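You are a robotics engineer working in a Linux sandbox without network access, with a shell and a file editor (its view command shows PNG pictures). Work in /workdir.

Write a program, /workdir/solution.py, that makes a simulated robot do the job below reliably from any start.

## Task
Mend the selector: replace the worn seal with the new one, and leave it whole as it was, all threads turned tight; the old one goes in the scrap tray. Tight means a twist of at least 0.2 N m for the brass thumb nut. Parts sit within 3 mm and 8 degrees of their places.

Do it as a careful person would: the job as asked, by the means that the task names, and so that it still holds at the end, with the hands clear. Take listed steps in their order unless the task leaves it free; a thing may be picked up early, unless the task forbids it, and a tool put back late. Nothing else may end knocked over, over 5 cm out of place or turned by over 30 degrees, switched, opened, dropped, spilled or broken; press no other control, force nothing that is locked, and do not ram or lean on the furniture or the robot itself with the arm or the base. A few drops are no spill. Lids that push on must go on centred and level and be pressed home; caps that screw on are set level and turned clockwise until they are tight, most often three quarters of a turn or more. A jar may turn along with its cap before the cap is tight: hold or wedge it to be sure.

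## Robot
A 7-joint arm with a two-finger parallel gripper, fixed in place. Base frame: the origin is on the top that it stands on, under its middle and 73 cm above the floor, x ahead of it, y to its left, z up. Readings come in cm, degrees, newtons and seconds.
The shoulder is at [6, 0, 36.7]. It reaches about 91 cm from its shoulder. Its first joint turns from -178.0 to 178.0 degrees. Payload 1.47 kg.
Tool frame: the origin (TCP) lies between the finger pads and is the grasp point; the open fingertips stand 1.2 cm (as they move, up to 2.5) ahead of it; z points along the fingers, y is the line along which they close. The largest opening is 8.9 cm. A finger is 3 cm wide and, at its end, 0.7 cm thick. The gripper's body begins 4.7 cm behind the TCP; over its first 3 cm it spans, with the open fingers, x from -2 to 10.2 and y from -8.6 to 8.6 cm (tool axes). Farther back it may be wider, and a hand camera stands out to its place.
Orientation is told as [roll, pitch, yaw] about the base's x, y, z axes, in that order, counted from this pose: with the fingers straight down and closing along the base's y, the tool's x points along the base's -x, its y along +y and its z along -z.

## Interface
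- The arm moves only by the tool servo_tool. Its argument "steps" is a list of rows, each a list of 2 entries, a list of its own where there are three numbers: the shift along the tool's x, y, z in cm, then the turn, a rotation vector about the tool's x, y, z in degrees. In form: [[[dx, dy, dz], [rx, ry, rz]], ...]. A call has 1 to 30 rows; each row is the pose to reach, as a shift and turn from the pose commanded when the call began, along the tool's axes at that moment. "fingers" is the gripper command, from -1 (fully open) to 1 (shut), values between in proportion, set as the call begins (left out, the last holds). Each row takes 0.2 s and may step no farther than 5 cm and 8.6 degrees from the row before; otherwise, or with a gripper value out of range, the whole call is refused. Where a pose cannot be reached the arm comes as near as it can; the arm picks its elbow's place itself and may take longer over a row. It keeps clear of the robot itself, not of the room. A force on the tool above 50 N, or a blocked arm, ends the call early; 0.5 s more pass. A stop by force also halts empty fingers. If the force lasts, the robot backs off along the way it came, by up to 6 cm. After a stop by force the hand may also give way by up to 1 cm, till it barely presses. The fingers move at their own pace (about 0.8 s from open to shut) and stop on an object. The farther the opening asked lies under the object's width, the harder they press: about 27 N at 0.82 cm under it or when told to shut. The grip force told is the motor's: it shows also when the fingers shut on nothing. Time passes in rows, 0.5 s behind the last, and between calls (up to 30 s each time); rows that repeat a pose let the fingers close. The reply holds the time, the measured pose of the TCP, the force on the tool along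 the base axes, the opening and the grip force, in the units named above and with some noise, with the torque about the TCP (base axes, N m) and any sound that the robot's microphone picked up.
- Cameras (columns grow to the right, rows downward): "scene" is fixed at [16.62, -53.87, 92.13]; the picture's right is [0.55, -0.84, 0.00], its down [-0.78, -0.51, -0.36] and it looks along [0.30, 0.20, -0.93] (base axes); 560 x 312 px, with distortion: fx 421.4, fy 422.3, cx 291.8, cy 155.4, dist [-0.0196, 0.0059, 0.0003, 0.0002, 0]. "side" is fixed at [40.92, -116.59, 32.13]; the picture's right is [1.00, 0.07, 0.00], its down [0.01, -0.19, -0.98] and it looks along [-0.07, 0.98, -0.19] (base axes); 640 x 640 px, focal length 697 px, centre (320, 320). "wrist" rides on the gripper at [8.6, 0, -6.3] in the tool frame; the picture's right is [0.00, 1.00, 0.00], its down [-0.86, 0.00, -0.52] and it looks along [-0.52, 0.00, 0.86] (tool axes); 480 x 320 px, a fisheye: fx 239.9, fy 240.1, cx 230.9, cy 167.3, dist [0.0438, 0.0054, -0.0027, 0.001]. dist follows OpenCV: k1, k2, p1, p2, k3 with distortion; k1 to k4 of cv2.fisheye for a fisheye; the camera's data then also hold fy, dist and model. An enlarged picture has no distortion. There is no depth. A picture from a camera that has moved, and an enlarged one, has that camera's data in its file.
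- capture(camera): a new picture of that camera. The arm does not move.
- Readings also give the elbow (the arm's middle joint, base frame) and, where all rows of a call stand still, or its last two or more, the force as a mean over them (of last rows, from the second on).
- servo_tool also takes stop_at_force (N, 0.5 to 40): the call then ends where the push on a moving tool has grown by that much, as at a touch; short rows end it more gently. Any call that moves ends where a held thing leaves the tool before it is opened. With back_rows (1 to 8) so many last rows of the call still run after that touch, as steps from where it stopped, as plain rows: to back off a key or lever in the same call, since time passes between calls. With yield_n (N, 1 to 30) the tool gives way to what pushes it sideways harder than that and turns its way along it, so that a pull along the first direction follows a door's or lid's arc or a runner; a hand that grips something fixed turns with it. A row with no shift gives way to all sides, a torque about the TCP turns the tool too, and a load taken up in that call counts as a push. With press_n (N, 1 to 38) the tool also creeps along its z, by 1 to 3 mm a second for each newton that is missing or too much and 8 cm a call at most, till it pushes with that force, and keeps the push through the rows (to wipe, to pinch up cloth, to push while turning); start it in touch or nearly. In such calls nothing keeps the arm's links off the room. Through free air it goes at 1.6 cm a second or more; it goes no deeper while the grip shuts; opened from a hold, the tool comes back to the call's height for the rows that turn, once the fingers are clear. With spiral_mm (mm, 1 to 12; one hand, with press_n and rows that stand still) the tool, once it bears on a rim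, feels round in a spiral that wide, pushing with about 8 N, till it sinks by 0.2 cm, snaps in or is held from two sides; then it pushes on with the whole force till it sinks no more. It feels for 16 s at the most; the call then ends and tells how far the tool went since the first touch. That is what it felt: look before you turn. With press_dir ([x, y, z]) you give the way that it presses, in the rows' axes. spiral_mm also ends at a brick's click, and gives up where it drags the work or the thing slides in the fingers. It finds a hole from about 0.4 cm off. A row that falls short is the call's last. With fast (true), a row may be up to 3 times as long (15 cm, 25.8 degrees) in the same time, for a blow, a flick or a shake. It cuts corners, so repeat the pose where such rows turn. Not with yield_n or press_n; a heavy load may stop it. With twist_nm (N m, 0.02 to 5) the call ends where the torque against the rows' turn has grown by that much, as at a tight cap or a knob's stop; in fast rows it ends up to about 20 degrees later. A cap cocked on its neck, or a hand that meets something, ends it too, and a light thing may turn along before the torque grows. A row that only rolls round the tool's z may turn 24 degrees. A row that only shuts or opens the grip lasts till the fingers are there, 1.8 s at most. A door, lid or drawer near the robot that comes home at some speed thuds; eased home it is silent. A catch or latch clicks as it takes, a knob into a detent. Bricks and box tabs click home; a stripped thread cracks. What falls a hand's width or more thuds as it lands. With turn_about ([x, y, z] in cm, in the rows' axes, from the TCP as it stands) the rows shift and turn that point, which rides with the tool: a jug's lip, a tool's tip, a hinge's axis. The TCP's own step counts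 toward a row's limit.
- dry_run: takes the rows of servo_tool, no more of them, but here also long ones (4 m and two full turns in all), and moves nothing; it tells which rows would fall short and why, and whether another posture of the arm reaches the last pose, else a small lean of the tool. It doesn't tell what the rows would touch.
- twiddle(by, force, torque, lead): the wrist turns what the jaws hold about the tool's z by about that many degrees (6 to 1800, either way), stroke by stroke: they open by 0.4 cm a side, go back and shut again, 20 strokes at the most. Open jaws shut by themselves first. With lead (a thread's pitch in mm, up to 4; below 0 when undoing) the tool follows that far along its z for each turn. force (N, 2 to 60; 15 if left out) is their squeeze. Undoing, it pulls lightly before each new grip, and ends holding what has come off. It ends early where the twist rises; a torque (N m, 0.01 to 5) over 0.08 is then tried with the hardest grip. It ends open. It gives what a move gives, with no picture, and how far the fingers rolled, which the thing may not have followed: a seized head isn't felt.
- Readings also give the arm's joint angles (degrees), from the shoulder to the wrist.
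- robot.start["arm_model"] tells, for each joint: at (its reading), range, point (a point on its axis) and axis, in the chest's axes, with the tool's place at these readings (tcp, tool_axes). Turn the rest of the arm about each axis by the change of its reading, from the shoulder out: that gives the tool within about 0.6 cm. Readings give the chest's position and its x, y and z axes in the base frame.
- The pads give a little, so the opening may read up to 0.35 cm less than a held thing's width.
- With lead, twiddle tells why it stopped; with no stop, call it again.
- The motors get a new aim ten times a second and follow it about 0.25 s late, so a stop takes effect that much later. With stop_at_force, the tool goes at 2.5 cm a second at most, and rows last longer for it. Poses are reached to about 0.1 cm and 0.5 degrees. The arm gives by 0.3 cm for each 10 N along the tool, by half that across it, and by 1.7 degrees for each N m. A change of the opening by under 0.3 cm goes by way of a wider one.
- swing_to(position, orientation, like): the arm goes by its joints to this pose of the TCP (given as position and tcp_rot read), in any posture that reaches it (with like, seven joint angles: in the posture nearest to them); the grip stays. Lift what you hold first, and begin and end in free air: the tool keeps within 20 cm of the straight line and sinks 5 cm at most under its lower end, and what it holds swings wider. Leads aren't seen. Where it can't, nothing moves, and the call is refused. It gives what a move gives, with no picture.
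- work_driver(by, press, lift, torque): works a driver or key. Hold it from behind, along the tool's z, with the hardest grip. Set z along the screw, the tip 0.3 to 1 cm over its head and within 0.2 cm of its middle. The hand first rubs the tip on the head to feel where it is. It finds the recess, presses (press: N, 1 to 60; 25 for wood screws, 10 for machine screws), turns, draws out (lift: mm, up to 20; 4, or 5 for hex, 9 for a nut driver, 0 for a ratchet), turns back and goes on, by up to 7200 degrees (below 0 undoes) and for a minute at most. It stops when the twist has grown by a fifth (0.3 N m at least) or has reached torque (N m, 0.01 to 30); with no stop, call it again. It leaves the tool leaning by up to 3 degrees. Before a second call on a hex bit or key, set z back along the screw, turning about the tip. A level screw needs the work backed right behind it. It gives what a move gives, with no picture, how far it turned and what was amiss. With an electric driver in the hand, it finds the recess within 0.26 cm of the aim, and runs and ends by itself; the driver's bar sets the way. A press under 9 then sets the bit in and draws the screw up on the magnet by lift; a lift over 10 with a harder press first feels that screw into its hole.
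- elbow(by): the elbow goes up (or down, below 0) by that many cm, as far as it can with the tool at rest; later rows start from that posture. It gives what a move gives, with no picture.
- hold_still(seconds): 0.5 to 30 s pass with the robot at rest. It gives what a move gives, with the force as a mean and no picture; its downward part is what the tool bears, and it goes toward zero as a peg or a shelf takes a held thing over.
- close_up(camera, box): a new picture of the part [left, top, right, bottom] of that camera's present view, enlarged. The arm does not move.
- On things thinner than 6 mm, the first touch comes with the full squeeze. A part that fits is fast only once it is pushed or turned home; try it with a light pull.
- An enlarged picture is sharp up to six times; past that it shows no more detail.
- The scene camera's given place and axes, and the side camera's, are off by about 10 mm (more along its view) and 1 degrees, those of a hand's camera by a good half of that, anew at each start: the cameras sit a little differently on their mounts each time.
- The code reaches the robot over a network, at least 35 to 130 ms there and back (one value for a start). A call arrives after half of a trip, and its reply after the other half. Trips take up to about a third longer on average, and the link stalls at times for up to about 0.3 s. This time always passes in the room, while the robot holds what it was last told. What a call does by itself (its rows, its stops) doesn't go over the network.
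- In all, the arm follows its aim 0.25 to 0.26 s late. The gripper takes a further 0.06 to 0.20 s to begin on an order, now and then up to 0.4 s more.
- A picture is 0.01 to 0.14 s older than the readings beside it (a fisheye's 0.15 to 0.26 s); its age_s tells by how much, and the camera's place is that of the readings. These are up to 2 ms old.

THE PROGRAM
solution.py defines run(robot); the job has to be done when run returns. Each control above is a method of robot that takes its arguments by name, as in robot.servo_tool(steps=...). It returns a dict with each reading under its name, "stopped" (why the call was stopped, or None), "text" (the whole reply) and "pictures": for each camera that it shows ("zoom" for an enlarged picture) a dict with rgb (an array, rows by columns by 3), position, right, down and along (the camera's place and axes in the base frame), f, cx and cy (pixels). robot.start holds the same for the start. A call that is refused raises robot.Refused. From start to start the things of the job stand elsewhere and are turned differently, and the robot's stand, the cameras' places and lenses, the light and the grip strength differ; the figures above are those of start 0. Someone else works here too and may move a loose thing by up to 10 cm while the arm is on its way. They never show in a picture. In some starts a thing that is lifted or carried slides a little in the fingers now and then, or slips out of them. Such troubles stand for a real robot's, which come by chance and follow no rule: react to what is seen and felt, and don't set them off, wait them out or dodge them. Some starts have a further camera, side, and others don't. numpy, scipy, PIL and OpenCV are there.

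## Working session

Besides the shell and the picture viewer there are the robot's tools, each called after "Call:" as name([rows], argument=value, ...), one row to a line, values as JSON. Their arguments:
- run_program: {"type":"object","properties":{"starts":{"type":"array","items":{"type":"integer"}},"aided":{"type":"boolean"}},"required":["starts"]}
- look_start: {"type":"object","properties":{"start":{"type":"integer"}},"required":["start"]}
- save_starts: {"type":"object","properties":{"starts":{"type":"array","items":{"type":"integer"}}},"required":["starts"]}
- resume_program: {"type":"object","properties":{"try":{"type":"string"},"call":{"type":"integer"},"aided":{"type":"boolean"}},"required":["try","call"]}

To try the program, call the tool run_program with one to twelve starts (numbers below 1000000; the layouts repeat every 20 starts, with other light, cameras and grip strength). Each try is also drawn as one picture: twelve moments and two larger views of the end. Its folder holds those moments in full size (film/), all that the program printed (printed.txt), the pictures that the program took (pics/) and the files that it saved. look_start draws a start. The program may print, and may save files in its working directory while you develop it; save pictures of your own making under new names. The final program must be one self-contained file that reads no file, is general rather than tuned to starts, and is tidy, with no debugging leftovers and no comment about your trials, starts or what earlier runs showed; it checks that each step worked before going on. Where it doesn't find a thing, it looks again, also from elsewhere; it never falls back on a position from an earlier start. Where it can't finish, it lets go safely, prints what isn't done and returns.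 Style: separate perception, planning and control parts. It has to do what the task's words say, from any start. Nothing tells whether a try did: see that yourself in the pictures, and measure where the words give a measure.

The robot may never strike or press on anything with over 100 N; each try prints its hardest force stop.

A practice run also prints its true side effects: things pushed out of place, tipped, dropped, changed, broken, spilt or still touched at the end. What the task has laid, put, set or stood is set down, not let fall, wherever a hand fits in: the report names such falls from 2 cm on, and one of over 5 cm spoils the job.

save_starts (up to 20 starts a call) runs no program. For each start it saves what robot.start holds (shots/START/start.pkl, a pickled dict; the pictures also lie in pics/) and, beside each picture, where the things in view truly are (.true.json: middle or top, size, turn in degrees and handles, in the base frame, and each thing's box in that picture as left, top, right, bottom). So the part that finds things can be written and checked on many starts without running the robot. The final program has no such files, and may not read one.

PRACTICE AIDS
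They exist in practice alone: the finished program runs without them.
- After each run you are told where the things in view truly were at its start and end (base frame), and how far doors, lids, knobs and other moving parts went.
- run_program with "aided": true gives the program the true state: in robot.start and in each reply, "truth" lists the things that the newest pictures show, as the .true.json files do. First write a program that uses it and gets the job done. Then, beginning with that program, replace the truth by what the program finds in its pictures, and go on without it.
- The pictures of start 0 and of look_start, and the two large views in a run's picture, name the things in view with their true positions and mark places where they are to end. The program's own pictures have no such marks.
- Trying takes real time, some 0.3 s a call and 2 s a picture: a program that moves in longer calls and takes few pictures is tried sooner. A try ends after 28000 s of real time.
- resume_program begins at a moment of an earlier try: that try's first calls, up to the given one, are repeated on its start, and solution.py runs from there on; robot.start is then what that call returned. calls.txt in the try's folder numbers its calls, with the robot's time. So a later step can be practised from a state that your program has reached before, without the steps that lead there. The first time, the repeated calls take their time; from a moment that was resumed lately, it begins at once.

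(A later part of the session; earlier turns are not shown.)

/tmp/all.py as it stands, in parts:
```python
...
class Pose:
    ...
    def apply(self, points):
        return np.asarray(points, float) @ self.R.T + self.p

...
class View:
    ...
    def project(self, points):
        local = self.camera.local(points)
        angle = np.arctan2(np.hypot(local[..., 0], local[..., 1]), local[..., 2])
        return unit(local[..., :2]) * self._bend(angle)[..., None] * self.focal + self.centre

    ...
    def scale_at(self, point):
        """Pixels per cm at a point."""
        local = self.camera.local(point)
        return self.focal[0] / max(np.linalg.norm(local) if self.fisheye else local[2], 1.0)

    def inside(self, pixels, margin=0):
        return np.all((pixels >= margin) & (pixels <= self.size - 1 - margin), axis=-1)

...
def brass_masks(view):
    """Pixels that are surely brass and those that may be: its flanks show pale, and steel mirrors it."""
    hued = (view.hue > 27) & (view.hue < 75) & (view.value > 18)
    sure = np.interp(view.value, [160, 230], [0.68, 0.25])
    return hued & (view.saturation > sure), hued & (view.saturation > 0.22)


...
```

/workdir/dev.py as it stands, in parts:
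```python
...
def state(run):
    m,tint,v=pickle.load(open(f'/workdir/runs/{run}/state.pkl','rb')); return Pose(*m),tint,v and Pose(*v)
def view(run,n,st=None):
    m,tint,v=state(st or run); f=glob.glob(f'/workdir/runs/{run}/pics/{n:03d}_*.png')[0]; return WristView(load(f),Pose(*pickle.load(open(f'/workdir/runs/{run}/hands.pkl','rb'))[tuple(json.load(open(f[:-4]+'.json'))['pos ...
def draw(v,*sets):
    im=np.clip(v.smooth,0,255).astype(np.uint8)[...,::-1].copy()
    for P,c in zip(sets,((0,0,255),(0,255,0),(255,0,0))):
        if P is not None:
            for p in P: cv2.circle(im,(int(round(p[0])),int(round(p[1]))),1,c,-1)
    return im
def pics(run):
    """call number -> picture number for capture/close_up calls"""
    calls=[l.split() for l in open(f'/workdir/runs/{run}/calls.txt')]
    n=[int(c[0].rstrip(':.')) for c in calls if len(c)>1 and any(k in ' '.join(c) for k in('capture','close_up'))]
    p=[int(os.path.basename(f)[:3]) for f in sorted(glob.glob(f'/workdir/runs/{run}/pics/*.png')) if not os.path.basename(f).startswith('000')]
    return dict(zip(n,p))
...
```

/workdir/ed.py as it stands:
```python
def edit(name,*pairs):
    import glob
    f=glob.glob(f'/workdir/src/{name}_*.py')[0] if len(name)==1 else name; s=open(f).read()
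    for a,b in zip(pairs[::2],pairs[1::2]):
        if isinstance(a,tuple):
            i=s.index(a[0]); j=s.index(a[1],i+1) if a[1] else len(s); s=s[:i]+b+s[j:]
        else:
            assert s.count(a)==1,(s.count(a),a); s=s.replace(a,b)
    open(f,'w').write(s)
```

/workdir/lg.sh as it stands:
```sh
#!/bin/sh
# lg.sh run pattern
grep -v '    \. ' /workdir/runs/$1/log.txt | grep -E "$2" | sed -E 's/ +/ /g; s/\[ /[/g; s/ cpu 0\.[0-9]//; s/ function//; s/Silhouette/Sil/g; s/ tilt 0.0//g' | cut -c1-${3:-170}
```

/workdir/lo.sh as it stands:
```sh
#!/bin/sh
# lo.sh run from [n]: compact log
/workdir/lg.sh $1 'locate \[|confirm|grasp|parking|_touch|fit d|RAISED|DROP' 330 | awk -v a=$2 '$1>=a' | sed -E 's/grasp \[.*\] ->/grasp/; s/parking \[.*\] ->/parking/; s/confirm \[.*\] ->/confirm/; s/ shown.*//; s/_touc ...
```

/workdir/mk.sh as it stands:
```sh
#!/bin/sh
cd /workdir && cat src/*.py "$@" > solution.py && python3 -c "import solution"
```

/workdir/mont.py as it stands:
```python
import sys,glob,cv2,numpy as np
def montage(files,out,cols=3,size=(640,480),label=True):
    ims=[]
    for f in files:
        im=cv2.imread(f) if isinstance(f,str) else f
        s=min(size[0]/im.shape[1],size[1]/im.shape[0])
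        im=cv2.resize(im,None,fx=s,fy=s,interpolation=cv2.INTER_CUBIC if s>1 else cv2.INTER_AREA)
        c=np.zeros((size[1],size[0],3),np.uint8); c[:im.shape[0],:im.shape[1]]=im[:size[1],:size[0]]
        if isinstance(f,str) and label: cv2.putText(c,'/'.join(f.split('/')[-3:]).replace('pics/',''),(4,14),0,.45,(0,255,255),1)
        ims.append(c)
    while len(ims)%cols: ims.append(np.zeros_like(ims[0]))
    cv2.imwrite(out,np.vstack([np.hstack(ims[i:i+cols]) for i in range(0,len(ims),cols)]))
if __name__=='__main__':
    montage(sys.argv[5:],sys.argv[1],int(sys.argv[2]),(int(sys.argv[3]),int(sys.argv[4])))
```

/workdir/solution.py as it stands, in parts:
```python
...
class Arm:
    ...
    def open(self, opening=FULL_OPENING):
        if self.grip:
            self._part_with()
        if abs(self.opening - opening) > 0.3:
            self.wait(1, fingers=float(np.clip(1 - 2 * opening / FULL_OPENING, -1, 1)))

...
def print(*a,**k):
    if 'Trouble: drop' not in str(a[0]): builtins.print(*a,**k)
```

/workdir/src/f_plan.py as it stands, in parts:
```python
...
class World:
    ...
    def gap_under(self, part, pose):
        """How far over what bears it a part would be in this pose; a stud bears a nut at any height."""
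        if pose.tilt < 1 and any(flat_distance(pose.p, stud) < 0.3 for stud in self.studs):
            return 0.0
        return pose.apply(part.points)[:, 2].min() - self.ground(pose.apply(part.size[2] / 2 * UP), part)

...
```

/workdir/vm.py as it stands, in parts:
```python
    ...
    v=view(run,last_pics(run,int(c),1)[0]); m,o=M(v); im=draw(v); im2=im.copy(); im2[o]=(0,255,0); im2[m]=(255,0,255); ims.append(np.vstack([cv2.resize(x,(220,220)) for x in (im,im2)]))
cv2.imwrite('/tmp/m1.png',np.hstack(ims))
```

Call:
run_program(starts=[8,15,19,1,12], aided=true)

```text
start 8: the program ran to its end; ended at 933 s after 543 calls; force stops 0; side effects: none; picture: runs/049_start8/film.png
truly, at the start (base frame, cm): new seal middle [4.4, -42.4, 0.6], turned -92.0 degrees; stator head middle [11.5, -42.0, 8.0], turned -90.0 degrees; brass thumb nut middle [11.5, -36.2, 8.1], turned -90.0 degrees; brass thumb nut middle [11.5, -47.8, 8.1], turned -90.0 degrees; worn seal middle [11.5, -42.0, 5.9], turned -90.0 degrees; scrap tray top [2.4, -60.9, 0.4], turned -87.0 degrees
truly, at the end (base frame, cm): new seal middle [4.4, -53.6, 0.6], turned -174.0 degrees; stator head middle [0.2, -39.5, 1.9], turned -92.0 degrees; brass thumb nut middle [21.5, -35.9, 0.8], turned -56.0 degrees; brass thumb nut middle [21.6, -44.2, 0.8], turned 19.0 degrees; worn seal middle [11.5, -42.0, 5.9], turned -90.0 degrees; scrap tray top [2.4, -61.1, 0.4], turned -88.0 degrees; scrap tray middle [2.4, -61.1, 1.4], turned -88.0 degrees
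Stopped: the stator head was not found. Not done: lift the stator head off; put the worn seal in the scrap tray; fit the new seal; put the stator head back; screw the near nut on; screw the far nut on; tighten both nuts; see that the worn seal is still in the tray.

start 15: the program ran to its end; ended at 823 s after 527 calls; force stops 0; side effects: valve seal worn was dropped, not set down; picture: runs/049_start15/film.png
truly, at the start (base frame, cm): new seal middle [60.6, -22.8, 0.6], turned 1.0 degrees; stator head middle [52.0, -35.7, 8.0], turned -45.0 degrees; brass thumb nut middle [47.9, -31.6, 8.1], turned -45.0 degrees; brass thumb nut middle [56.1, -39.8, 8.1], turned -45.0 degrees; scrap tray top [67.2, -43.9, 0.4], turned -141.0 degrees; leaflet middle [74.2, -12.4, 13.3], turned -44.0 degrees; pipette tip middle [25.8, 10.3, 3.0], turned -45.0 degrees; pipette tip middle [23.0, 7.4, 3.0], turned -45.0 degrees; reagent tube middle [28.6, 13.1, 3.2], turned -45.0 degrees; reagent tube middle [31.5, 15.9, 3.2], turned -45.0 degrees; filter cartridge middle [34.3, 18.7, 3.5], turned -45.0 degrees; filter cartridge middle [37.1, 21.6, 3.5], turned -45.0 degrees
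truly, at the end (base frame, cm): new seal middle [60.6, -22.8, 0.6], turned 1.0 degrees; stator head middle [49.0, -42.6, 1.5], turned -55.0 degrees; brass thumb nut middle [37.9, -24.7, 0.8], turned 72.0 degrees; brass thumb nut middle [37.9, -35.1, 0.8], turned -180.0 degrees; worn seal middle [62.2, -39.7, 0.6], turned 133.0 degrees; scrap tray top [67.2, -43.9, 0.4], turned -141.0 degrees; scrap tray middle [67.2, -43.9, 1.4], turned -141.0 degrees; leaflet middle [74.2, -12.4, 13.3], turned -44.0 degrees
Trouble: the far nut is not where it was seen.
Trouble: there is no room to grasp the worn seal.
Trouble: there is no room to grasp the worn seal.
Trouble: there is no room to grasp the worn seal.
Trouble: there is no room to grasp the worn seal.
Trouble: there is no room to grasp the worn seal.
Trouble: there is no room to grasp the worn seal.
Trouble: there is no room to grasp the worn seal.
Trouble: there is no room to grasp the worn seal.
Trouble: there is no room to grasp the worn seal.
Trouble: there is no room to grasp the worn seal.
Trouble: there is no room to grasp the worn seal.
Trouble: there is no room to grasp the worn seal.
Trouble: there is no room to grasp the worn seal.
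Trouble: there is no room to grasp the worn seal.
Stopped: 15 tries failed. Not done: put the worn seal in the scrap tray; fit the new seal; put the stator head back; screw the near nut on; screw the far nut on; tighten both nuts; see that the worn seal is still in the tray.

start 19: the program ran to its end; ended at 682 s after 413 calls; force stops 0; side effects: none; picture: runs/049_start19/film.png
truly, at the start (base frame, cm): new seal middle [34.4, -23.8, 0.6], turned -85.0 degrees; stator head middle [48.4, -32.2, 8.0], turned -45.0 degrees; brass thumb nut middle [44.3, -28.1, 8.1], turned -45.0 degrees; brass thumb nut middle [52.5, -36.3, 8.1], turned -45.0 degrees; worn seal middle [48.4, -32.2, 5.9], turned -45.0 degrees; scrap tray top [56.5, -26.2, 0.4], turned -141.0 degrees; leaflet middle [74.1, -12.1, 13.3], turned -31.0 degrees; scrap tray middle [56.5, -26.2, 1.4], turned -141.0 degrees; pipette tip middle [22.3, 13.8, 3.0], turned -45.0 degrees; reagent tube middle [25.1, 16.6, 3.2], turned -45.0 degrees; pipette tip middle [19.4, 11.0, 3.0], turned -45.0 degrees; reagent tube middle [27.9, 19.4, 3.2], turned -45.0 degrees; filter cartridge middle [30.8, 22.3, 3.5], turned -45.0 degrees; filter cartridge middle [33.6, 25.1, 3.5], turned -45.0 degrees
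truly, at the end (base frame, cm): new seal middle [34.4, -23.8, 0.6], turned -85.0 degrees; stator head middle [47.9, -44.3, 1.5], turned -61.0 degrees; brass thumb nut middle [34.2, -32.2, 0.8], turned -39.0 degrees; brass thumb nut middle [40.3, -41.1, 0.8], turned 15.0 degrees; worn seal middle [48.4, -32.2, 5.9], turned -45.0 degrees; scrap tray top [56.5, -26.2, 0.4], turned -141.0 degrees; leaflet middle [74.1, -12.1, 13.3], turned -31.0 degrees; scrap tray middle [56.5, -26.2, 1.4], turned -141.0 degrees
Stopped: the stator head was not found. Not done: lift the stator head off; put the worn seal in the scrap tray; fit the new seal; put the stator head back; screw the near nut on; screw the far nut on; tighten both nuts; see that the worn seal is still in the tray.

start 1: the program ran to its end; ended at 1262 s after 795 calls; force stops 0; side effects: none; picture: runs/049_start1/film.png
truly, at the start (base frame, cm): new seal middle [41.0, 7.1, 0.6], turned -133.0 degrees; stator head middle [67.0, 6.5, 8.0], turned 0.0 degrees; brass thumb nut middle [61.2, 6.5, 8.1], turned 0.0 degrees; brass thumb nut middle [72.8, 6.5, 8.1], turned 0.0 degrees; worn seal middle [67.0, 6.5, 5.9], turned 0.0 degrees; scrap tray top [87.3, 9.0, 0.4], turned -17.0 degrees; leaflet middle [57.4, 32.0, 13.3], turned -6.0 degrees; pipette tip middle [16.0, 20.5, 3.0], turned 0.0 degrees; reagent tube middle [16.0, 24.5, 3.2], turned 0.0 degrees; pipette tip middle [16.0, 16.5, 3.0], turned 0.0 degrees; reagent tube middle [16.0, 28.5, 3.2], turned 0.0 degrees; filter cartridge middle [16.0, 32.5, 3.5], turned 0.0 degrees; filter cartridge middle [16.0, 36.5, 3.5], turned 0.0 degrees
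truly, at the end (base frame, cm): new seal middle [67.0, 6.5, 5.9], turned 180.0 degrees; stator head middle [67.0, 6.5, 8.0], turned -1.0 degrees; brass thumb nut middle [61.2, 6.5, 8.1], turned -158.0 degrees; brass thumb nut middle [72.8, 6.5, 8.1], turned -51.0 degrees; worn seal middle [88.2, 10.4, 1.0], turned 33.0 degrees; scrap tray top [87.3, 9.0, 0.4], turned -17.0 degrees; scrap tray middle [87.3, 9.0, 1.4], turned -17.0 degrees; leaflet middle [57.4, 32.0, 13.3], turned -6.0 degrees
Trouble: the stator head is not where it was seen.
Trouble: the near nut is not held straight.
Trouble: the near nut is not held straight.
Trouble: the near nut slipped out of the fingers.
Trouble: a move fell short (out of reach).
Trouble: the near nut is not held straight.
Trouble: the near nut is not held straight.

start 12: the program ran to its end; ended at 1162 s after 678 calls; force stops 0; side effects: none; picture: runs/049_start12/film.png
truly, at the start (base frame, cm): new seal middle [16.3, -25.8, 0.6], turned -172.0 degrees; stator head middle [34.3, -25.1, 8.0], turned -45.0 degrees; brass thumb nut middle [30.2, -21.0, 8.1], turned -45.0 degrees; brass thumb nut middle [38.4, -29.2, 8.1], turned -45.0 degrees; worn seal middle [34.3, -25.1, 5.9], turned -45.0 degrees; scrap tray top [45.0, -38.9, 0.4], turned 75.0 degrees; leaflet middle [59.2, -3.3, 13.3], turned -55.0 degrees
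truly, at the end (base frame, cm): new seal middle [31.3, -25.1, 5.6], turned 140.0 degrees; stator head middle [48.4, -15.6, 1.5], turned -84.0 degrees; brass thumb nut middle [40.0, -12.2, 0.8], turned 155.0 degrees; brass thumb nut middle [31.4, -36.5, 0.8], turned -1.0 degrees; worn seal middle [45.0, -38.9, 1.0], turned -48.0 degrees; scrap tray top [45.0, -38.9, 0.4], turned 75.0 degrees; scrap tray middle [45.0, -38.9, 1.4], turned 75.0 degrees; leaflet middle [59.2, -3.3, 13.3], turned -55.0 degrees
Stopped: the new seal was not found. Not done: fit the new seal; put the stator head back; screw the near nut on; screw the far nut on; tighten both nuts; see that the worn seal is still in the tray.
```

```bash
cd /workdir && cat > ld.sh <<'E'
#!/bin/sh
for r in "$@"; do echo == $r; /workdir/lo.sh $r 0 2000 | awk '/DROP/{print; f=1; n=0; next} f&&/locate/{n++; if($0!~/None/){print "     ",n,$0; f=0;n=0}} /no room/{if(!g)print; g=1; next} /grasp/{g=0}' | sed -E 's/locate \[\[.*-> //; s/ yaw [-0-9.]+//; s/ tilt 0\.[0-9]//; s/([0-9]\.[0-9])[0-9]/\1/g; s/pick RAISED Trouble//; s/ 0.0$//; s/P\(//; s/\)//' | paste -sd' ' | sed 's/ [0-9]* DROP/\n&/g; s/  */ /g; s/ DROP//g'; done
E
chmod +x ld.sh; ./ld.sh 049_start8 049_start15 049_start19 049_start1 049_start12
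```

```text
== 049_start8
210 far nut [7.9 1.4 9.2] 1 221 [10.0 2.4 1.6] tilt 180.0
 233 far nut [3.1 10.1 10.1] tilt 125.4 4 346 [-3.5 9.2 2.0] tilt 139.7
 358 far nut [-3.9 9.0 5.6] tilt 139.8 1 369 [-6.1 9.9 -0.0]
 443 stator head [-2.3 -5.6 10.1]
== 049_start15
133 near nut [-6.7 -1.2 10.1] 1 144 [-6.7 -1.1 7.4]
 157 near nut [-6.6 -1.1 9.7] 1 168 [-12.5 -3.8 1.5] tilt 180.0
 295 far nut [5.7 -2.4 9.3] 1 306 [6.8 -7.0 1.6] tilt 180.0
 336 far nut [1.0 -14.3 6.3] tilt 139.9 1 347 [-6.2 -11.8 1.6] tilt 180.0
 359 far nut [-11.1 -8.4 4.0] tilt 99.9 1 370 [-10.4 -9.4 0.0]
 389 stator head [2.8 -7.0 10.2] 1 404 [2.7 -6.9 0.0]
 423 worn seal [7.5 2.1 9.6] tilt 4.7 1 434 [10.0 4.3 0.0] 434 grasp RAISED Trouble('there is no room to grasp the worn seal'
== 049_start19
226 far nut [8.2 -3.1 9.3] 1 237 [7.2 -5.2 1.6] tilt 180.0
 249 far nut [7.1 -5.3 5.2] tilt 179.9 1 261 [7.1 -7.8 1.4] tilt 180.0
 273 far nut [-1.0 -11.9 6.6] tilt 101.8 1 284 [0.5 -12.0 0.0]
 303 stator head [6.3 -3.6 10.2]
== 049_start1
224 far nut [5.6 -1.2 9.3] 1 235 [4.8 -9.6 -0.0]
 285 worn seal [1.5 0.3 9.6 ] tilt 2.0 1 300 [8.3 7.6 -0.0]
 313 worn seal [8.4 7.7 4.5] 1 324 [8.4 7.7 -0.0]
 337 worn seal [17.4 3.7 7.5] tilt 22.5 1 348 [21.1 3.9 0.4] 348 grasp RAISED Trouble('there is no room to grasp the worn seal'
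 400 stator head [-12.3 -2.3 9.3] 1 415 [-13.8 -1.3 0.0 ]
 471 near nut [-7.4 -2.5 9.2] 1 486 [-37.8 3.0 0.5] tilt 44.0
 499 near nut [-27.7 -3.8 3.1 ] tilt 24.9 1 510 [-27.7 -3.9 0.0]
 523 near nut [-8.1 -0.4 9.3] 1 538 [-13.3 -5.3 1.3] tilt 90.0 791 grasp RAISED Trouble('there is no room to grasp the worn seal'
== 049_start12
152 near nut [-4.7 2.6 10.1] 1 167 [5.7 0.0 7.2]
 191 near nut [-16.6 19.0 6.6] tilt 174.3 1 204 [-10.5 20.2 1.6 ] tilt 180.0
 241 near nut [-13.1 14.1 5.6] tilt 58.2 1 256 [-5.0 21.3 1.5] tilt 180.0
 414 stator head [1.1 1.1 10.1] 1 479 [3.2 16.6 0.0]
 531 new seal [-2.0 -2.1 6.6]
```

```bash
cd /workdir && for x in "8 443" "19 303" "12 531"; do set -- $x; echo == $1; ./lg.sh 049_start$1 '_examine|locate \[' 200 | awk -v a=$2 '$1>a' | sed -E 's/_examine \[[a-z ]*:P\([^)]*\)//; s/^([0-9]+) [0-9.]+/\1/; s/([0-9]\.[0-9])[0-9]+/\1/g' | paste -sd' ' | cut -c1-900; done; cat > /tmp/v.py <<'E'
import sys; sys.path.insert(0,'/workdir')
from dev import *
ims=[]
for run,c0,p in (('049_start8',443,[0.2,-39.5,1.9]),('049_start19',303,[47.9,-44.3,1.5]),('049_start12',531,[31.3,-25.1,5.6])):
    P=pics(run); p=np.array(p); L=[]
    for c,n in P.items():
        if c<=c0: continue
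        try: v=view(run,n)
        except Exception: continue
        f=glob.glob(f'runs/{run}/pics/{n:03d}_*.png')[0]
        if 'scene' in f or 'side' in f: continue
        if v.inside(v.project(p),20): L.append((v.scale_at(p),c,v))
    L.sort(key=lambda x:-x[0])
    for s,c,v in (L*4)[:4]:
        q=v.project(p); h=int(min(9*s,240)); im=cv2.resize(cv2.getRectSubPix(draw(v),(2*h,2*h),tuple(map(float,q))),(260,260)); cv2.putText(im,str(c),(4,14),0,.5,(0,255,255)); ims.append(im)
montage(ims,'/tmp/m1.png',4,(260,260))
E
python3 /tmp/v.py
```

```text
== 8
451  [5.8 -39.6 11.6] 4.6] -> False 455  [1.6 -39.6 3. ] -75] -> False 458  [10.4 -41.9 10.3 ] -75] -> False 461  [12.3 -42.1 3. ] 45] -> False 464  [20.3 -36.4 3. ] -75] -> False 478  [1.8 -39.2 3. ] 45] -> False 481  [10.8 -42.2 3. ] -15] -> False 484  [21.3 -35.8 3. ] 45] -> False 487  [1.8 -39.8 3. ] -15] -> False 490  [21.1 -36.7 3. ] -15] -> False 496  [19.7 -45.9 3. ] -75] -> False 499  [-0.5 -34.2 3. ] -75] -> False 502  [4.4 -55.1 3. ] -75] -> False 505  [20.4 -46.6 3. ] 45] -> False 541  [12.4 4.9 3. ] -75] -> False
== 19
311  [50.3 -39.2 11.7] 14.4] -> False 315  [49.1 -33.6 10.3 ] -75] -> False 318  [48.0 -30.9 3. ] -75] -> False 321  [35.7 -32.6 3. ] -75] -> False 335  [48.1 -32.7 3. ] -15] -> False 338  [48.3 -30.9 10.3 ] -15] -> False 341  [34.7 -31.6 3. ] 45] -> False 344  [35.6 -32.2 3. ] -15] -> False 350  [57.1 -20.7 3. ] -75] -> False 353  [26.6 -31.3 3. ] -75] -> False 356  [53.2 -5.8 3. ] -75] -> False 371  [50.8 -68.8 3. ] -75] -> False 386  [41.2 -39.2 3. ] -75] -> False 389  [12.6 -27.4 3. ] -75] -> False 393  [40.2 -38.9 3. ] 45] -> False 396  [82.0 -31.2 3. ] -75] -> False 411  [84.9 -40.4 3. ] -75] -> False
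== 12
542 locate [[Marks Marks]] -> None None 542  [31.2 -25.1 7.2] -45.0] -> False 549 locate [[Marks Marks]] -> None None 549  [32.8 -24.8 5.1 ] -75] -> False 555 locate [[Sil Sil]] -> None None 555  [40.9 -26.9 0.6 ] -75] -> False 561  [31.3 -36.5 0.6 ] -75] -> False 567 locate [[Sil Sil]] -> None None 567  [40.2 -11.8 0.6 ] -75] -> False 584 locate [[Marks Marks]] -> None None 584  [31.2 -25.1 5.1 ] 45] -> False 590 locate [[Marks Marks]] -> None None 590  [30.5 -26.3 0.6 ] 45] -> False 596 locate [[Sil Sil]] -> None None 596  [31.2 -36.6 0.6 ] 45] -> False 602 locate [[Sil Sil]] -> None None 602  [47.1 -14.6 5.1 ] -75] -> False 608  [31.2 -36.5 0.6 ] -15] -> False 611  [40.0 -11.9 0.6 ] 45] -> False 618 locate [[Sil Sil]] -> None None 618  [28.1 -18.9 0.6 ] -75] -> False 637  [40.2 -12.3 0.6 ] -15] -> False 640  [77.7 -28.8 0.6 ] -75] -> False 646 locate [[Sil Marks]] -> None None 646  [2
```

View /tmp/m1.png

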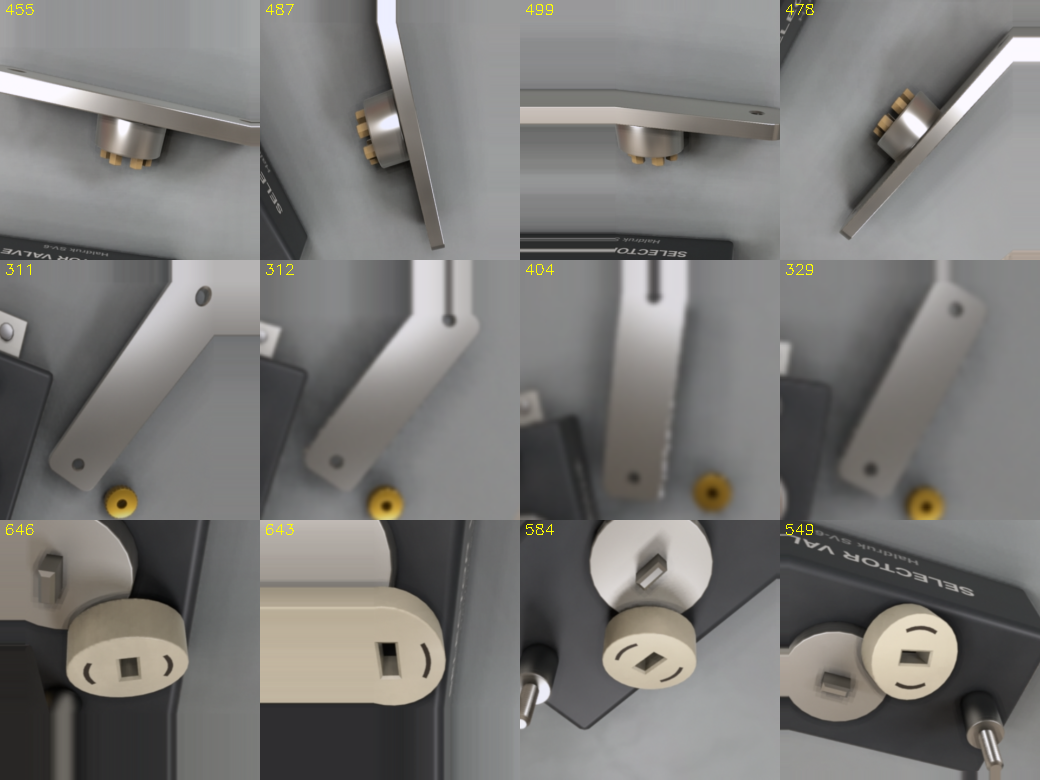

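```bash
cd /workdir && cat > /tmp/e.py <<'E'
import sys; sys.path.insert(0,'/workdir')
from ed import edit
edit('d',
'def likeliest(poses, gap):','def likeliest(poses, least, most):',
'-0.3 < gap_under(pose) < gap]','least < gap_under(pose) < most]',
'''(likeliest(resting, 0.3) or likeliest(resting, 3.0)
''','''(likeliest(resting, -0.3, 0.3) or likeliest(resting, -0.3, 3.0)
''',
'range(0, 181, 45)], 3.0))','range(0, 181, 45)], -1.2, 3.0))')
E
python3 /tmp/e.py; cat > vn.py <<'E'
from dev import *
ims=[]
for a in sys.argv[1:]:
    run,c0,c1,*p=a.split(','); P=pics(run); p=state(run)[2].apply(np.array(p,float)); L=[]
    for c,n in P.items():
        if not int(c0)<c<=int(c1): continue
        f=glob.glob(f'runs/{run}/pics/{n:03d}_*.png')[0]
        if 'zoom' not in f: continue
        v=view(run,n)
        if v.inside(v.project(p),20): L.append((c,v))
    for c,v in L[:7]:
        im=draw(v); m,o=brass_masks(v); im2=im.copy(); im2[o]=(0,255,0); im2[m]=(255,0,255); q=tuple(map(float,v.project(p))); h=int(3*v.scale_at(p))
        im=np.vstack([cv2.resize(cv2.getRectSubPix(x,(2*h,2*h),q),(180,180)) for x in (im,im2)]); cv2.putText(im,str(c),(4,14),0,.5,(0,255,255)); ims.append(im)
cv2.imwrite('/tmp/m1.png',np.hstack(ims))
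E
python3 vn.py 049_start8,233,346,-3.5,9.2,1; ./lg.sh 049_start8 '_examine|locate \[' 200 | awk '$1>233 && $1<=346' | sed -E 's/_examine \[[a-z ]*:P\([^)]*\)//; s/^([0-9]+) [0-9.]+/\1/; s/([0-9]\.[0-9])[0-9]+/\1/g' | paste -sd' ' | cut -c1-1200
```

```text
244 locate [[Sil Sil]] -> None None 244  [21.3 -45.7 9.7] -37.5] -> False 248  [11.9 -40.9 8.0] -75] -> False 251  [11.1 -38.7 5.2] 45] -> False 254  [9.8 -35.2 0.7] -75] -> False 257  [-18.8 -5.7 0.7] -75] -> False 273  [12.0 -41.6 8.0] 45] -> False 276  [14.4 -42.3 0.7] 45] -> False 285 locate [[Sil Sil]] -> None None 285  [23.2 -35.9 0.7] -75] -> False 301  [16.2 -47.9 0.7] -75] -> False 304  [14.7 -48.9 0.7] 45] -> False 322 locate [[Sil Sil]] -> None None 322  [20.3 -37.0 0.7] -75] -> False 325  [8.4 -42.5 5.2] 45] -> False 328  [5.4 -44.0 0.7] -75] -> False 346 locate [[Sil Sil]] -> P([-3.5 9.2 2.0] yaw -159.4 tilt 139.7) 0.0 346  [15.9 -39.6 0.7] 45] -> True
```

View /tmp/m1.png

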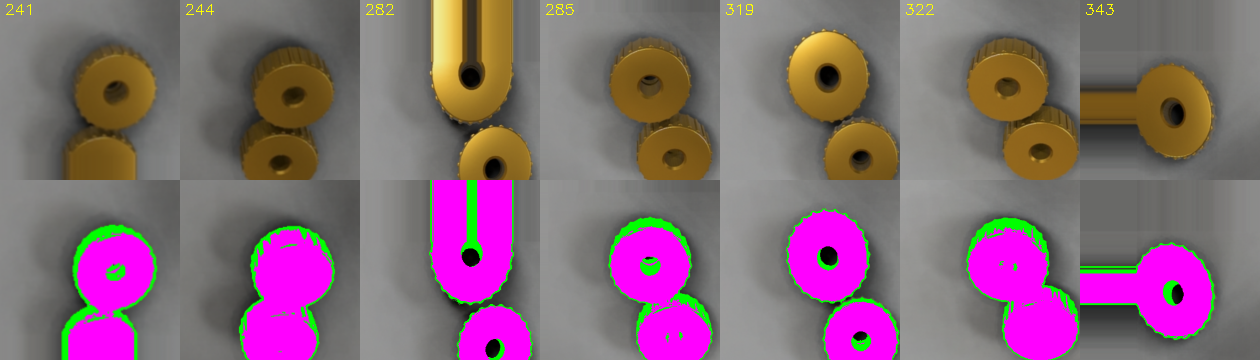

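```bash
cd /workdir; ./mk.sh && cat > lint.py <<'E'
import ast,re,collections
s=open('/workdir/solution.py').read(); t=ast.parse(s)
words=collections.Counter(re.findall(r'[A-Za-z_]\w*',s))
for n in ast.walk(t):
    names=[]
    if isinstance(n,(ast.FunctionDef,ast.ClassDef)): names=[n.name]
    if isinstance(n,ast.Name) and isinstance(n.ctx,ast.Store): names=[n.id]
    if isinstance(n,ast.Attribute) and isinstance(n.ctx,ast.Store): names=[n.attr]
    for x in names:
        if words[x]<2 and not x.startswith('__'): print('unused',x)
    if isinstance(n,ast.FunctionDef):
        used={m.id for m in ast.walk(n) if isinstance(m,ast.Name) and isinstance(m.ctx,ast.Load)}
        for x in {m.id for m in ast.walk(n) if isinstance(m,ast.Name) and isinstance(m.ctx,ast.Store)}|{a.arg for a in n.args.args}:
            if x not in used and x not in('_','self'): print('unused local',n.name,x)
for i,l in enumerate(s.split('\n'),1):
    if len(l)>120 or l!=l.rstrip(): print('long',i,len(l))
print(len(s.split('\n')),'lines')
E
python3 lint.py; ./mk.sh dbg_log.py
```

```text
unused run
1816 lines
```

Call:
run_program(starts=[40,43,44,45,46,47,53,54,57,58])

```text
start 40: the program ran to its end; ended at 1099 s after 636 calls; force stops 0; side effects: none; picture: runs/050_start40/film.png
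truly, at the start (base frame, cm): new seal middle [27.9, -24.9, 0.6], turned 105.0 degrees; stator head middle [44.9, -35.7, 8.0], turned -45.0 degrees; brass thumb nut middle [40.8, -31.6, 8.1], turned -45.0 degrees; brass thumb nut middle [49.0, -39.8, 8.1], turned -45.0 degrees; worn seal middle [44.9, -35.7, 5.9], turned -45.0 degrees; scrap tray top [53.5, -49.3, 0.4], turned -7.0 degrees
truly, at the end (base frame, cm): new seal middle [44.9, -35.7, 5.9], turned 134.0 degrees; stator head middle [44.9, -35.8, 8.0], turned -46.0 degrees; brass thumb nut middle [40.8, -31.6, 8.0], turned 48.0 degrees; brass thumb nut middle [49.0, -39.8, 8.1], turned 77.0 degrees; worn seal middle [53.5, -49.4, 1.0], turned -63.0 degrees; scrap tray top [53.5, -49.3, 0.4], turned -7.0 degrees; scrap tray middle [53.5, -49.3, 1.4], turned -7.0 degrees; leaflet middle [64.4, -20.2, 13.3], turned -55.0 degrees

start 43: the program ran to its end; ended at 2471 s after 1049 calls; force stops 0; side effects: none; picture: runs/050_start43/film.png
truly, at the start (base frame, cm): new seal middle [32.5, -45.2, 0.6], turned 151.0 degrees; stator head middle [48.4, -39.2, 8.0], turned -45.0 degrees; brass thumb nut middle [44.3, -35.1, 8.1], turned -45.0 degrees; brass thumb nut middle [52.5, -43.3, 8.1], turned -45.0 degrees; worn seal middle [48.4, -39.2, 5.9], turned -45.0 degrees; scrap tray top [55.3, -59.5, 0.4], turned -78.0 degrees; leaflet middle [68.4, -16.3, 13.3], turned -41.0 degrees
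truly, at the end (base frame, cm): new seal middle [48.5, -39.3, 5.9], turned 134.0 degrees; stator head middle [48.5, -39.3, 8.0], turned -46.0 degrees; brass thumb nut middle [44.3, -35.1, 8.0], turned 40.0 degrees; brass thumb nut middle [52.5, -43.3, 8.1], turned 63.0 degrees; worn seal middle [55.1, -59.2, 1.0], turned -53.0 degrees; scrap tray top [55.3, -59.5, 0.4], turned -78.0 degrees; scrap tray middle [55.3, -59.5, 1.4], turned -78.0 degrees; leaflet middle [68.4, -16.3, 13.3], turned -41.0 degrees
Trouble: the far nut hangs on its thread.

start 44: the program ran to its end; ended at 1168 s after 668 calls; force stops 0; side effects: none; picture: runs/050_start44/film.png
truly, at the start (base frame, cm): new seal middle [47.7, -28.4, 0.6], turned -164.0 degrees; stator head middle [44.9, -35.7, 8.0], turned -45.0 degrees; brass thumb nut middle [40.8, -31.6, 8.1], turned -45.0 degrees; brass thumb nut middle [49.0, -39.8, 8.1], turned -45.0 degrees; worn seal middle [44.9, -35.7, 5.9], turned -45.0 degrees; scrap tray top [55.8, -47.8, 0.4], turned 47.0 degrees; leaflet middle [55.3, -11.0, 13.3], turned -36.0 degrees
truly, at the end (base frame, cm): new seal middle [44.9, -35.7, 5.9], turned -45.0 degrees; stator head middle [44.9, -35.8, 8.0], turned -45.0 degrees; brass thumb nut middle [40.8, -31.6, 8.1], turned 65.0 degrees; brass thumb nut middle [49.0, -39.8, 8.0], turned 57.0 degrees; worn seal middle [55.8, -47.9, 1.0], turned -46.0 degrees; scrap tray top [55.8, -47.9, 0.4], turned 47.0 degrees; scrap tray middle [55.8, -47.9, 1.4], turned 47.0 degrees; leaflet middle [55.3, -11.0, 13.3], turned -36.0 degrees
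Trouble: the new seal is not where it was seen.

start 45: the program ran to its end; ended at 1105 s after 632 calls; force stops 0; side effects: none; picture: runs/050_start45/film.png
truly, at the start (base frame, cm): new seal middle [42.5, -25.0, 0.6], turned 174.0 degrees; stator head middle [52.0, -35.7, 8.0], turned -45.0 degrees; brass thumb nut middle [47.9, -31.6, 8.1], turned -45.0 degrees; brass thumb nut middle [56.1, -39.8, 8.1], turned -45.0 degrees; worn seal middle [52.0, -35.7, 5.9], turned -45.0 degrees; scrap tray top [66.5, -54.1, 0.4], turned -41.0 degrees
truly, at the end (base frame, cm): new seal middle [52.0, -35.7, 5.9], turned 135.0 degrees; stator head middle [52.0, -35.8, 8.0], turned -45.0 degrees; brass thumb nut middle [47.9, -31.6, 8.1], turned 49.0 degrees; brass thumb nut middle [56.1, -39.8, 8.1], turned 55.0 degrees; worn seal middle [64.7, -52.7, 1.0], turned -39.0 degrees; scrap tray top [66.5, -54.2, 0.4], turned -41.0 degrees; scrap tray middle [66.5, -54.2, 1.4], turned -41.0 degrees; leaflet middle [69.4, -12.8, 13.3], turned -39.0 degrees
Trouble: the stator head is not where it was seen.

start 46: the program ran to its end; ended at 1108 s after 619 calls; force stops 0; side effects: none; picture: runs/050_start46/film.png
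truly, at the start (base frame, cm): new seal middle [24.9, -21.8, 0.6], turned 58.0 degrees; stator head middle [41.4, -25.1, 8.0], turned -45.0 degrees; brass thumb nut middle [37.3, -21.0, 8.1], turned -45.0 degrees; brass thumb nut middle [45.5, -29.2, 8.1], turned -45.0 degrees; worn seal middle [41.4, -25.1, 5.9], turned -45.0 degrees; scrap tray top [58.7, -36.2, 0.4], turned -55.0 degrees; leaflet middle [56.7, -8.3, 13.3], turned -48.0 degrees; scrap tray middle [58.7, -36.2, 1.4], turned -55.0 degrees
truly, at the end (base frame, cm): new seal middle [41.4, -25.1, 5.9], turned 135.0 degrees; stator head middle [41.3, -25.1, 8.0], turned -45.0 degrees; brass thumb nut middle [37.3, -21.0, 8.1], turned 61.0 degrees; brass thumb nut middle [45.5, -29.2, 8.1], turned 68.0 degrees; worn seal middle [58.8, -36.3, 1.0], turned -4.0 degrees; scrap tray top [58.7, -36.3, 0.4], turned -55.0 degrees; scrap tray middle [58.7, -36.3, 1.4], turned -55.0 degrees; leaflet middle [56.7, -8.3, 13.3], turned -48.0 degrees

start 47: the program ran to its end; ended at 1180 s after 666 calls; force stops 0; side effects: none; picture: runs/050_start47/film.png
truly, at the start (base frame, cm): new seal middle [27.3, -27.9, 0.6], turned -76.0 degrees; stator head middle [52.0, -35.7, 8.0], turned -45.0 degrees; brass thumb nut middle [47.9, -31.6, 8.1], turned -45.0 degrees; brass thumb nut middle [56.1, -39.8, 8.1], turned -45.0 degrees; worn seal middle [52.0, -35.7, 5.9], turned -45.0 degrees; scrap tray top [65.1, -56.7, 0.4], turned -62.0 degrees
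truly, at the end (base frame, cm): new seal middle [52.0, -35.7, 5.9], turned -45.0 degrees; stator head middle [52.0, -35.7, 8.0], turned -46.0 degrees; brass thumb nut middle [47.9, -31.6, 8.1], turned 73.0 degrees; brass thumb nut middle [56.1, -39.8, 8.1], turned 57.0 degrees; worn seal middle [65.1, -56.8, 1.0], turned -41.0 degrees; scrap tray top [65.1, -56.7, 0.4], turned -62.0 degrees; scrap tray middle [65.1, -56.7, 1.4], turned -62.0 degrees; leaflet middle [73.1, -22.2, 13.3], turned -34.0 degrees

start 53: the program ran to its end; ended at 1152 s after 630 calls; force stops 0; side effects: none; picture: runs/050_start53/film.png
truly, at the start (base frame, cm): new seal middle [42.5, -39.5, 0.6], turned 74.0 degrees; stator head middle [44.9, -28.6, 8.0], turned -45.0 degrees; brass thumb nut middle [40.8, -24.5, 8.1], turned -45.0 degrees; brass thumb nut middle [49.0, -32.7, 8.1], turned -45.0 degrees; worn seal middle [44.9, -28.6, 5.9], turned -45.0 degrees; scrap tray top [53.8, -42.4, 0.4], turned 40.0 degrees
truly, at the end (base frame, cm): new seal middle [44.9, -28.6, 5.9], turned 135.0 degrees; stator head middle [44.9, -28.7, 8.0], turned -45.0 degrees; brass thumb nut middle [40.8, -24.5, 8.1], turned 66.0 degrees; brass thumb nut middle [49.0, -32.7, 8.0], turned 69.0 degrees; worn seal middle [53.9, -42.4, 1.0], turned -40.0 degrees; scrap tray top [53.9, -42.5, 0.4], turned 40.0 degrees; scrap tray middle [53.9, -42.5, 1.4], turned 40.0 degrees; leaflet middle [71.0, -10.9, 13.3], turned -25.0 degrees

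start 54: the program ran to its end; ended at 1299 s after 680 calls; force stops 0; side effects: none; picture: runs/050_start54/film.png
truly, at the start (base frame, cm): new seal middle [33.2, -24.4, 0.6], turned 48.0 degrees; stator head middle [44.9, -28.6, 8.0], turned -45.0 degrees; brass thumb nut middle [40.8, -24.5, 8.1], turned -45.0 degrees; brass thumb nut middle [49.0, -32.7, 8.1], turned -45.0 degrees; worn seal middle [44.9, -28.6, 5.9], turned -45.0 degrees; scrap tray top [54.1, -42.0, 0.4], turned 31.0 degrees; scrap tray middle [54.1, -42.0, 1.4], turned 31.0 degrees
truly, at the end (base frame, cm): new seal middle [44.9, -28.7, 5.9], turned -45.0 degrees; stator head middle [44.9, -28.7, 8.0], turned -45.0 degrees; brass thumb nut middle [40.8, -24.5, 8.1], turned 4.0 degrees; brass thumb nut middle [49.0, -32.7, 8.0], turned 52.0 degrees; worn seal middle [54.3, -42.1, 1.0], turned -30.0 degrees; scrap tray top [54.2, -42.0, 0.4], turned 31.0 degrees; scrap tray middle [54.2, -42.0, 1.4], turned 31.0 degrees; leaflet middle [73.0, -11.5, 13.3], turned -40.0 degrees

start 57: the program ran to its end; ended at 4981 s after 1869 calls; force stops 0; side effects: none; picture: runs/050_start57/film.png
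truly, at the start (base frame, cm): new seal middle [35.6, -17.9, 0.6], turned -78.0 degrees; stator head middle [44.9, -35.7, 8.0], turned -45.0 degrees; brass thumb nut middle [40.8, -31.6, 8.1], turned -45.0 degrees; brass thumb nut middle [49.0, -39.8, 8.1], turned -45.0 degrees; worn seal middle [44.9, -35.7, 5.9], turned -45.0 degrees; scrap tray top [58.4, -47.5, 0.4], turned -51.0 degrees; filter cartridge middle [30.1, 21.6, 3.5], turned -45.0 degrees; filter cartridge middle [27.2, 18.7, 3.5], turned -45.0 degrees; reagent tube middle [24.4, 15.9, 3.2], turned -45.0 degrees; reagent tube middle [21.6, 13.1, 3.2], turned -45.0 degrees; leaflet middle [69.3, -18.8, 13.3], turned -27.0 degrees; pipette tip middle [18.7, 10.3, 3.0], turned -45.0 degrees; pipette tip middle [15.9, 7.4, 3.0], turned -45.0 degrees; tip module middle [23.4, 26.8, 2.1], turned -52.0 degrees
truly, at the end (base frame, cm): new seal middle [44.9, -35.7, 5.9], turned -45.0 degrees; stator head middle [44.9, -35.7, 8.0], turned -46.0 degrees; brass thumb nut middle [40.8, -31.6, 8.0], turned 42.0 degrees; brass thumb nut middle [49.0, -39.8, 8.1], turned 65.0 degrees; worn seal middle [58.6, -47.5, 1.0], turned 0.0 degrees; scrap tray top [58.5, -47.5, 0.4], turned -51.0 degrees; scrap tray middle [58.5, -47.5, 1.4], turned -51.0 degrees; leaflet middle [69.3, -18.8, 13.3], turned -27.0 degrees
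Stopped: 15 tries failed. Not done: tighten both nuts; see that the worn seal is still in the tray.

start 58: the program ran to its end; ended at 1210 s after 674 calls; force stops 0; side effects: none; picture: runs/050_start58/film.png
truly, at the start (base frame, cm): new seal middle [38.9, -20.0, 0.6], turned -27.0 degrees; stator head middle [41.4, -32.2, 8.0], turned -45.0 degrees; brass thumb nut middle [37.3, -28.1, 8.1], turned -45.0 degrees; brass thumb nut middle [45.5, -36.3, 8.1], turned -45.0 degrees; scrap tray top [52.2, -30.6, 0.4], turned 134.0 degrees; leaflet middle [66.4, -20.7, 13.3], turned -43.0 degrees; scrap tray middle [52.2, -30.6, 1.4], turned 134.0 degrees
truly, at the end (base frame, cm): new seal middle [41.4, -32.2, 5.9], turned -44.0 degrees; stator head middle [41.4, -32.2, 8.0], turned -45.0 degrees; brass thumb nut middle [37.3, -28.1, 8.1], turned 69.0 degrees; brass thumb nut middle [45.5, -36.3, 8.0], turned 71.0 degrees; worn seal middle [52.2, -30.8, 1.0], turned -97.0 degrees; scrap tray top [52.2, -30.6, 0.4], turned 134.0 degrees; scrap tray middle [52.2, -30.6, 1.4], turned 134.0 degrees; leaflet middle [66.4, -20.7, 13.3], turned -43.0 degrees
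Trouble: the far nut slipped out of the fingers.
```

```bash
cd /workdir && ls && wc -l src/*
```

```text
cal.pkl
dbg_a.py
dbg_base.py
dbg_drop.py
dbg_flip.py
dbg_gather.py
dbg_log.py
dbg_t.py
depth.py
dev.py
e1.py
ed.py
ld.sh
lg.sh
lib0.py
lint.py
ll.sh
lo.sh
mk.sh
mont.py
pics
runs
shots
solution.py
src
start0
strokes.py
t1.py
t2.py
t3.py
t_cal.py
t_coarse.py
t_col.py
t_grasp.py
t_loc.py
t_plan.py
v
vm.py
vn.py
  149 src/a_head.py
  153 src/b_view.py
  185 src/c_fit.py
  165 src/d_parts.py
  103 src/e_hand.py
  258 src/f_plan.py
  199 src/g_control.py
  603 src/h_job.py
 1815 total
```

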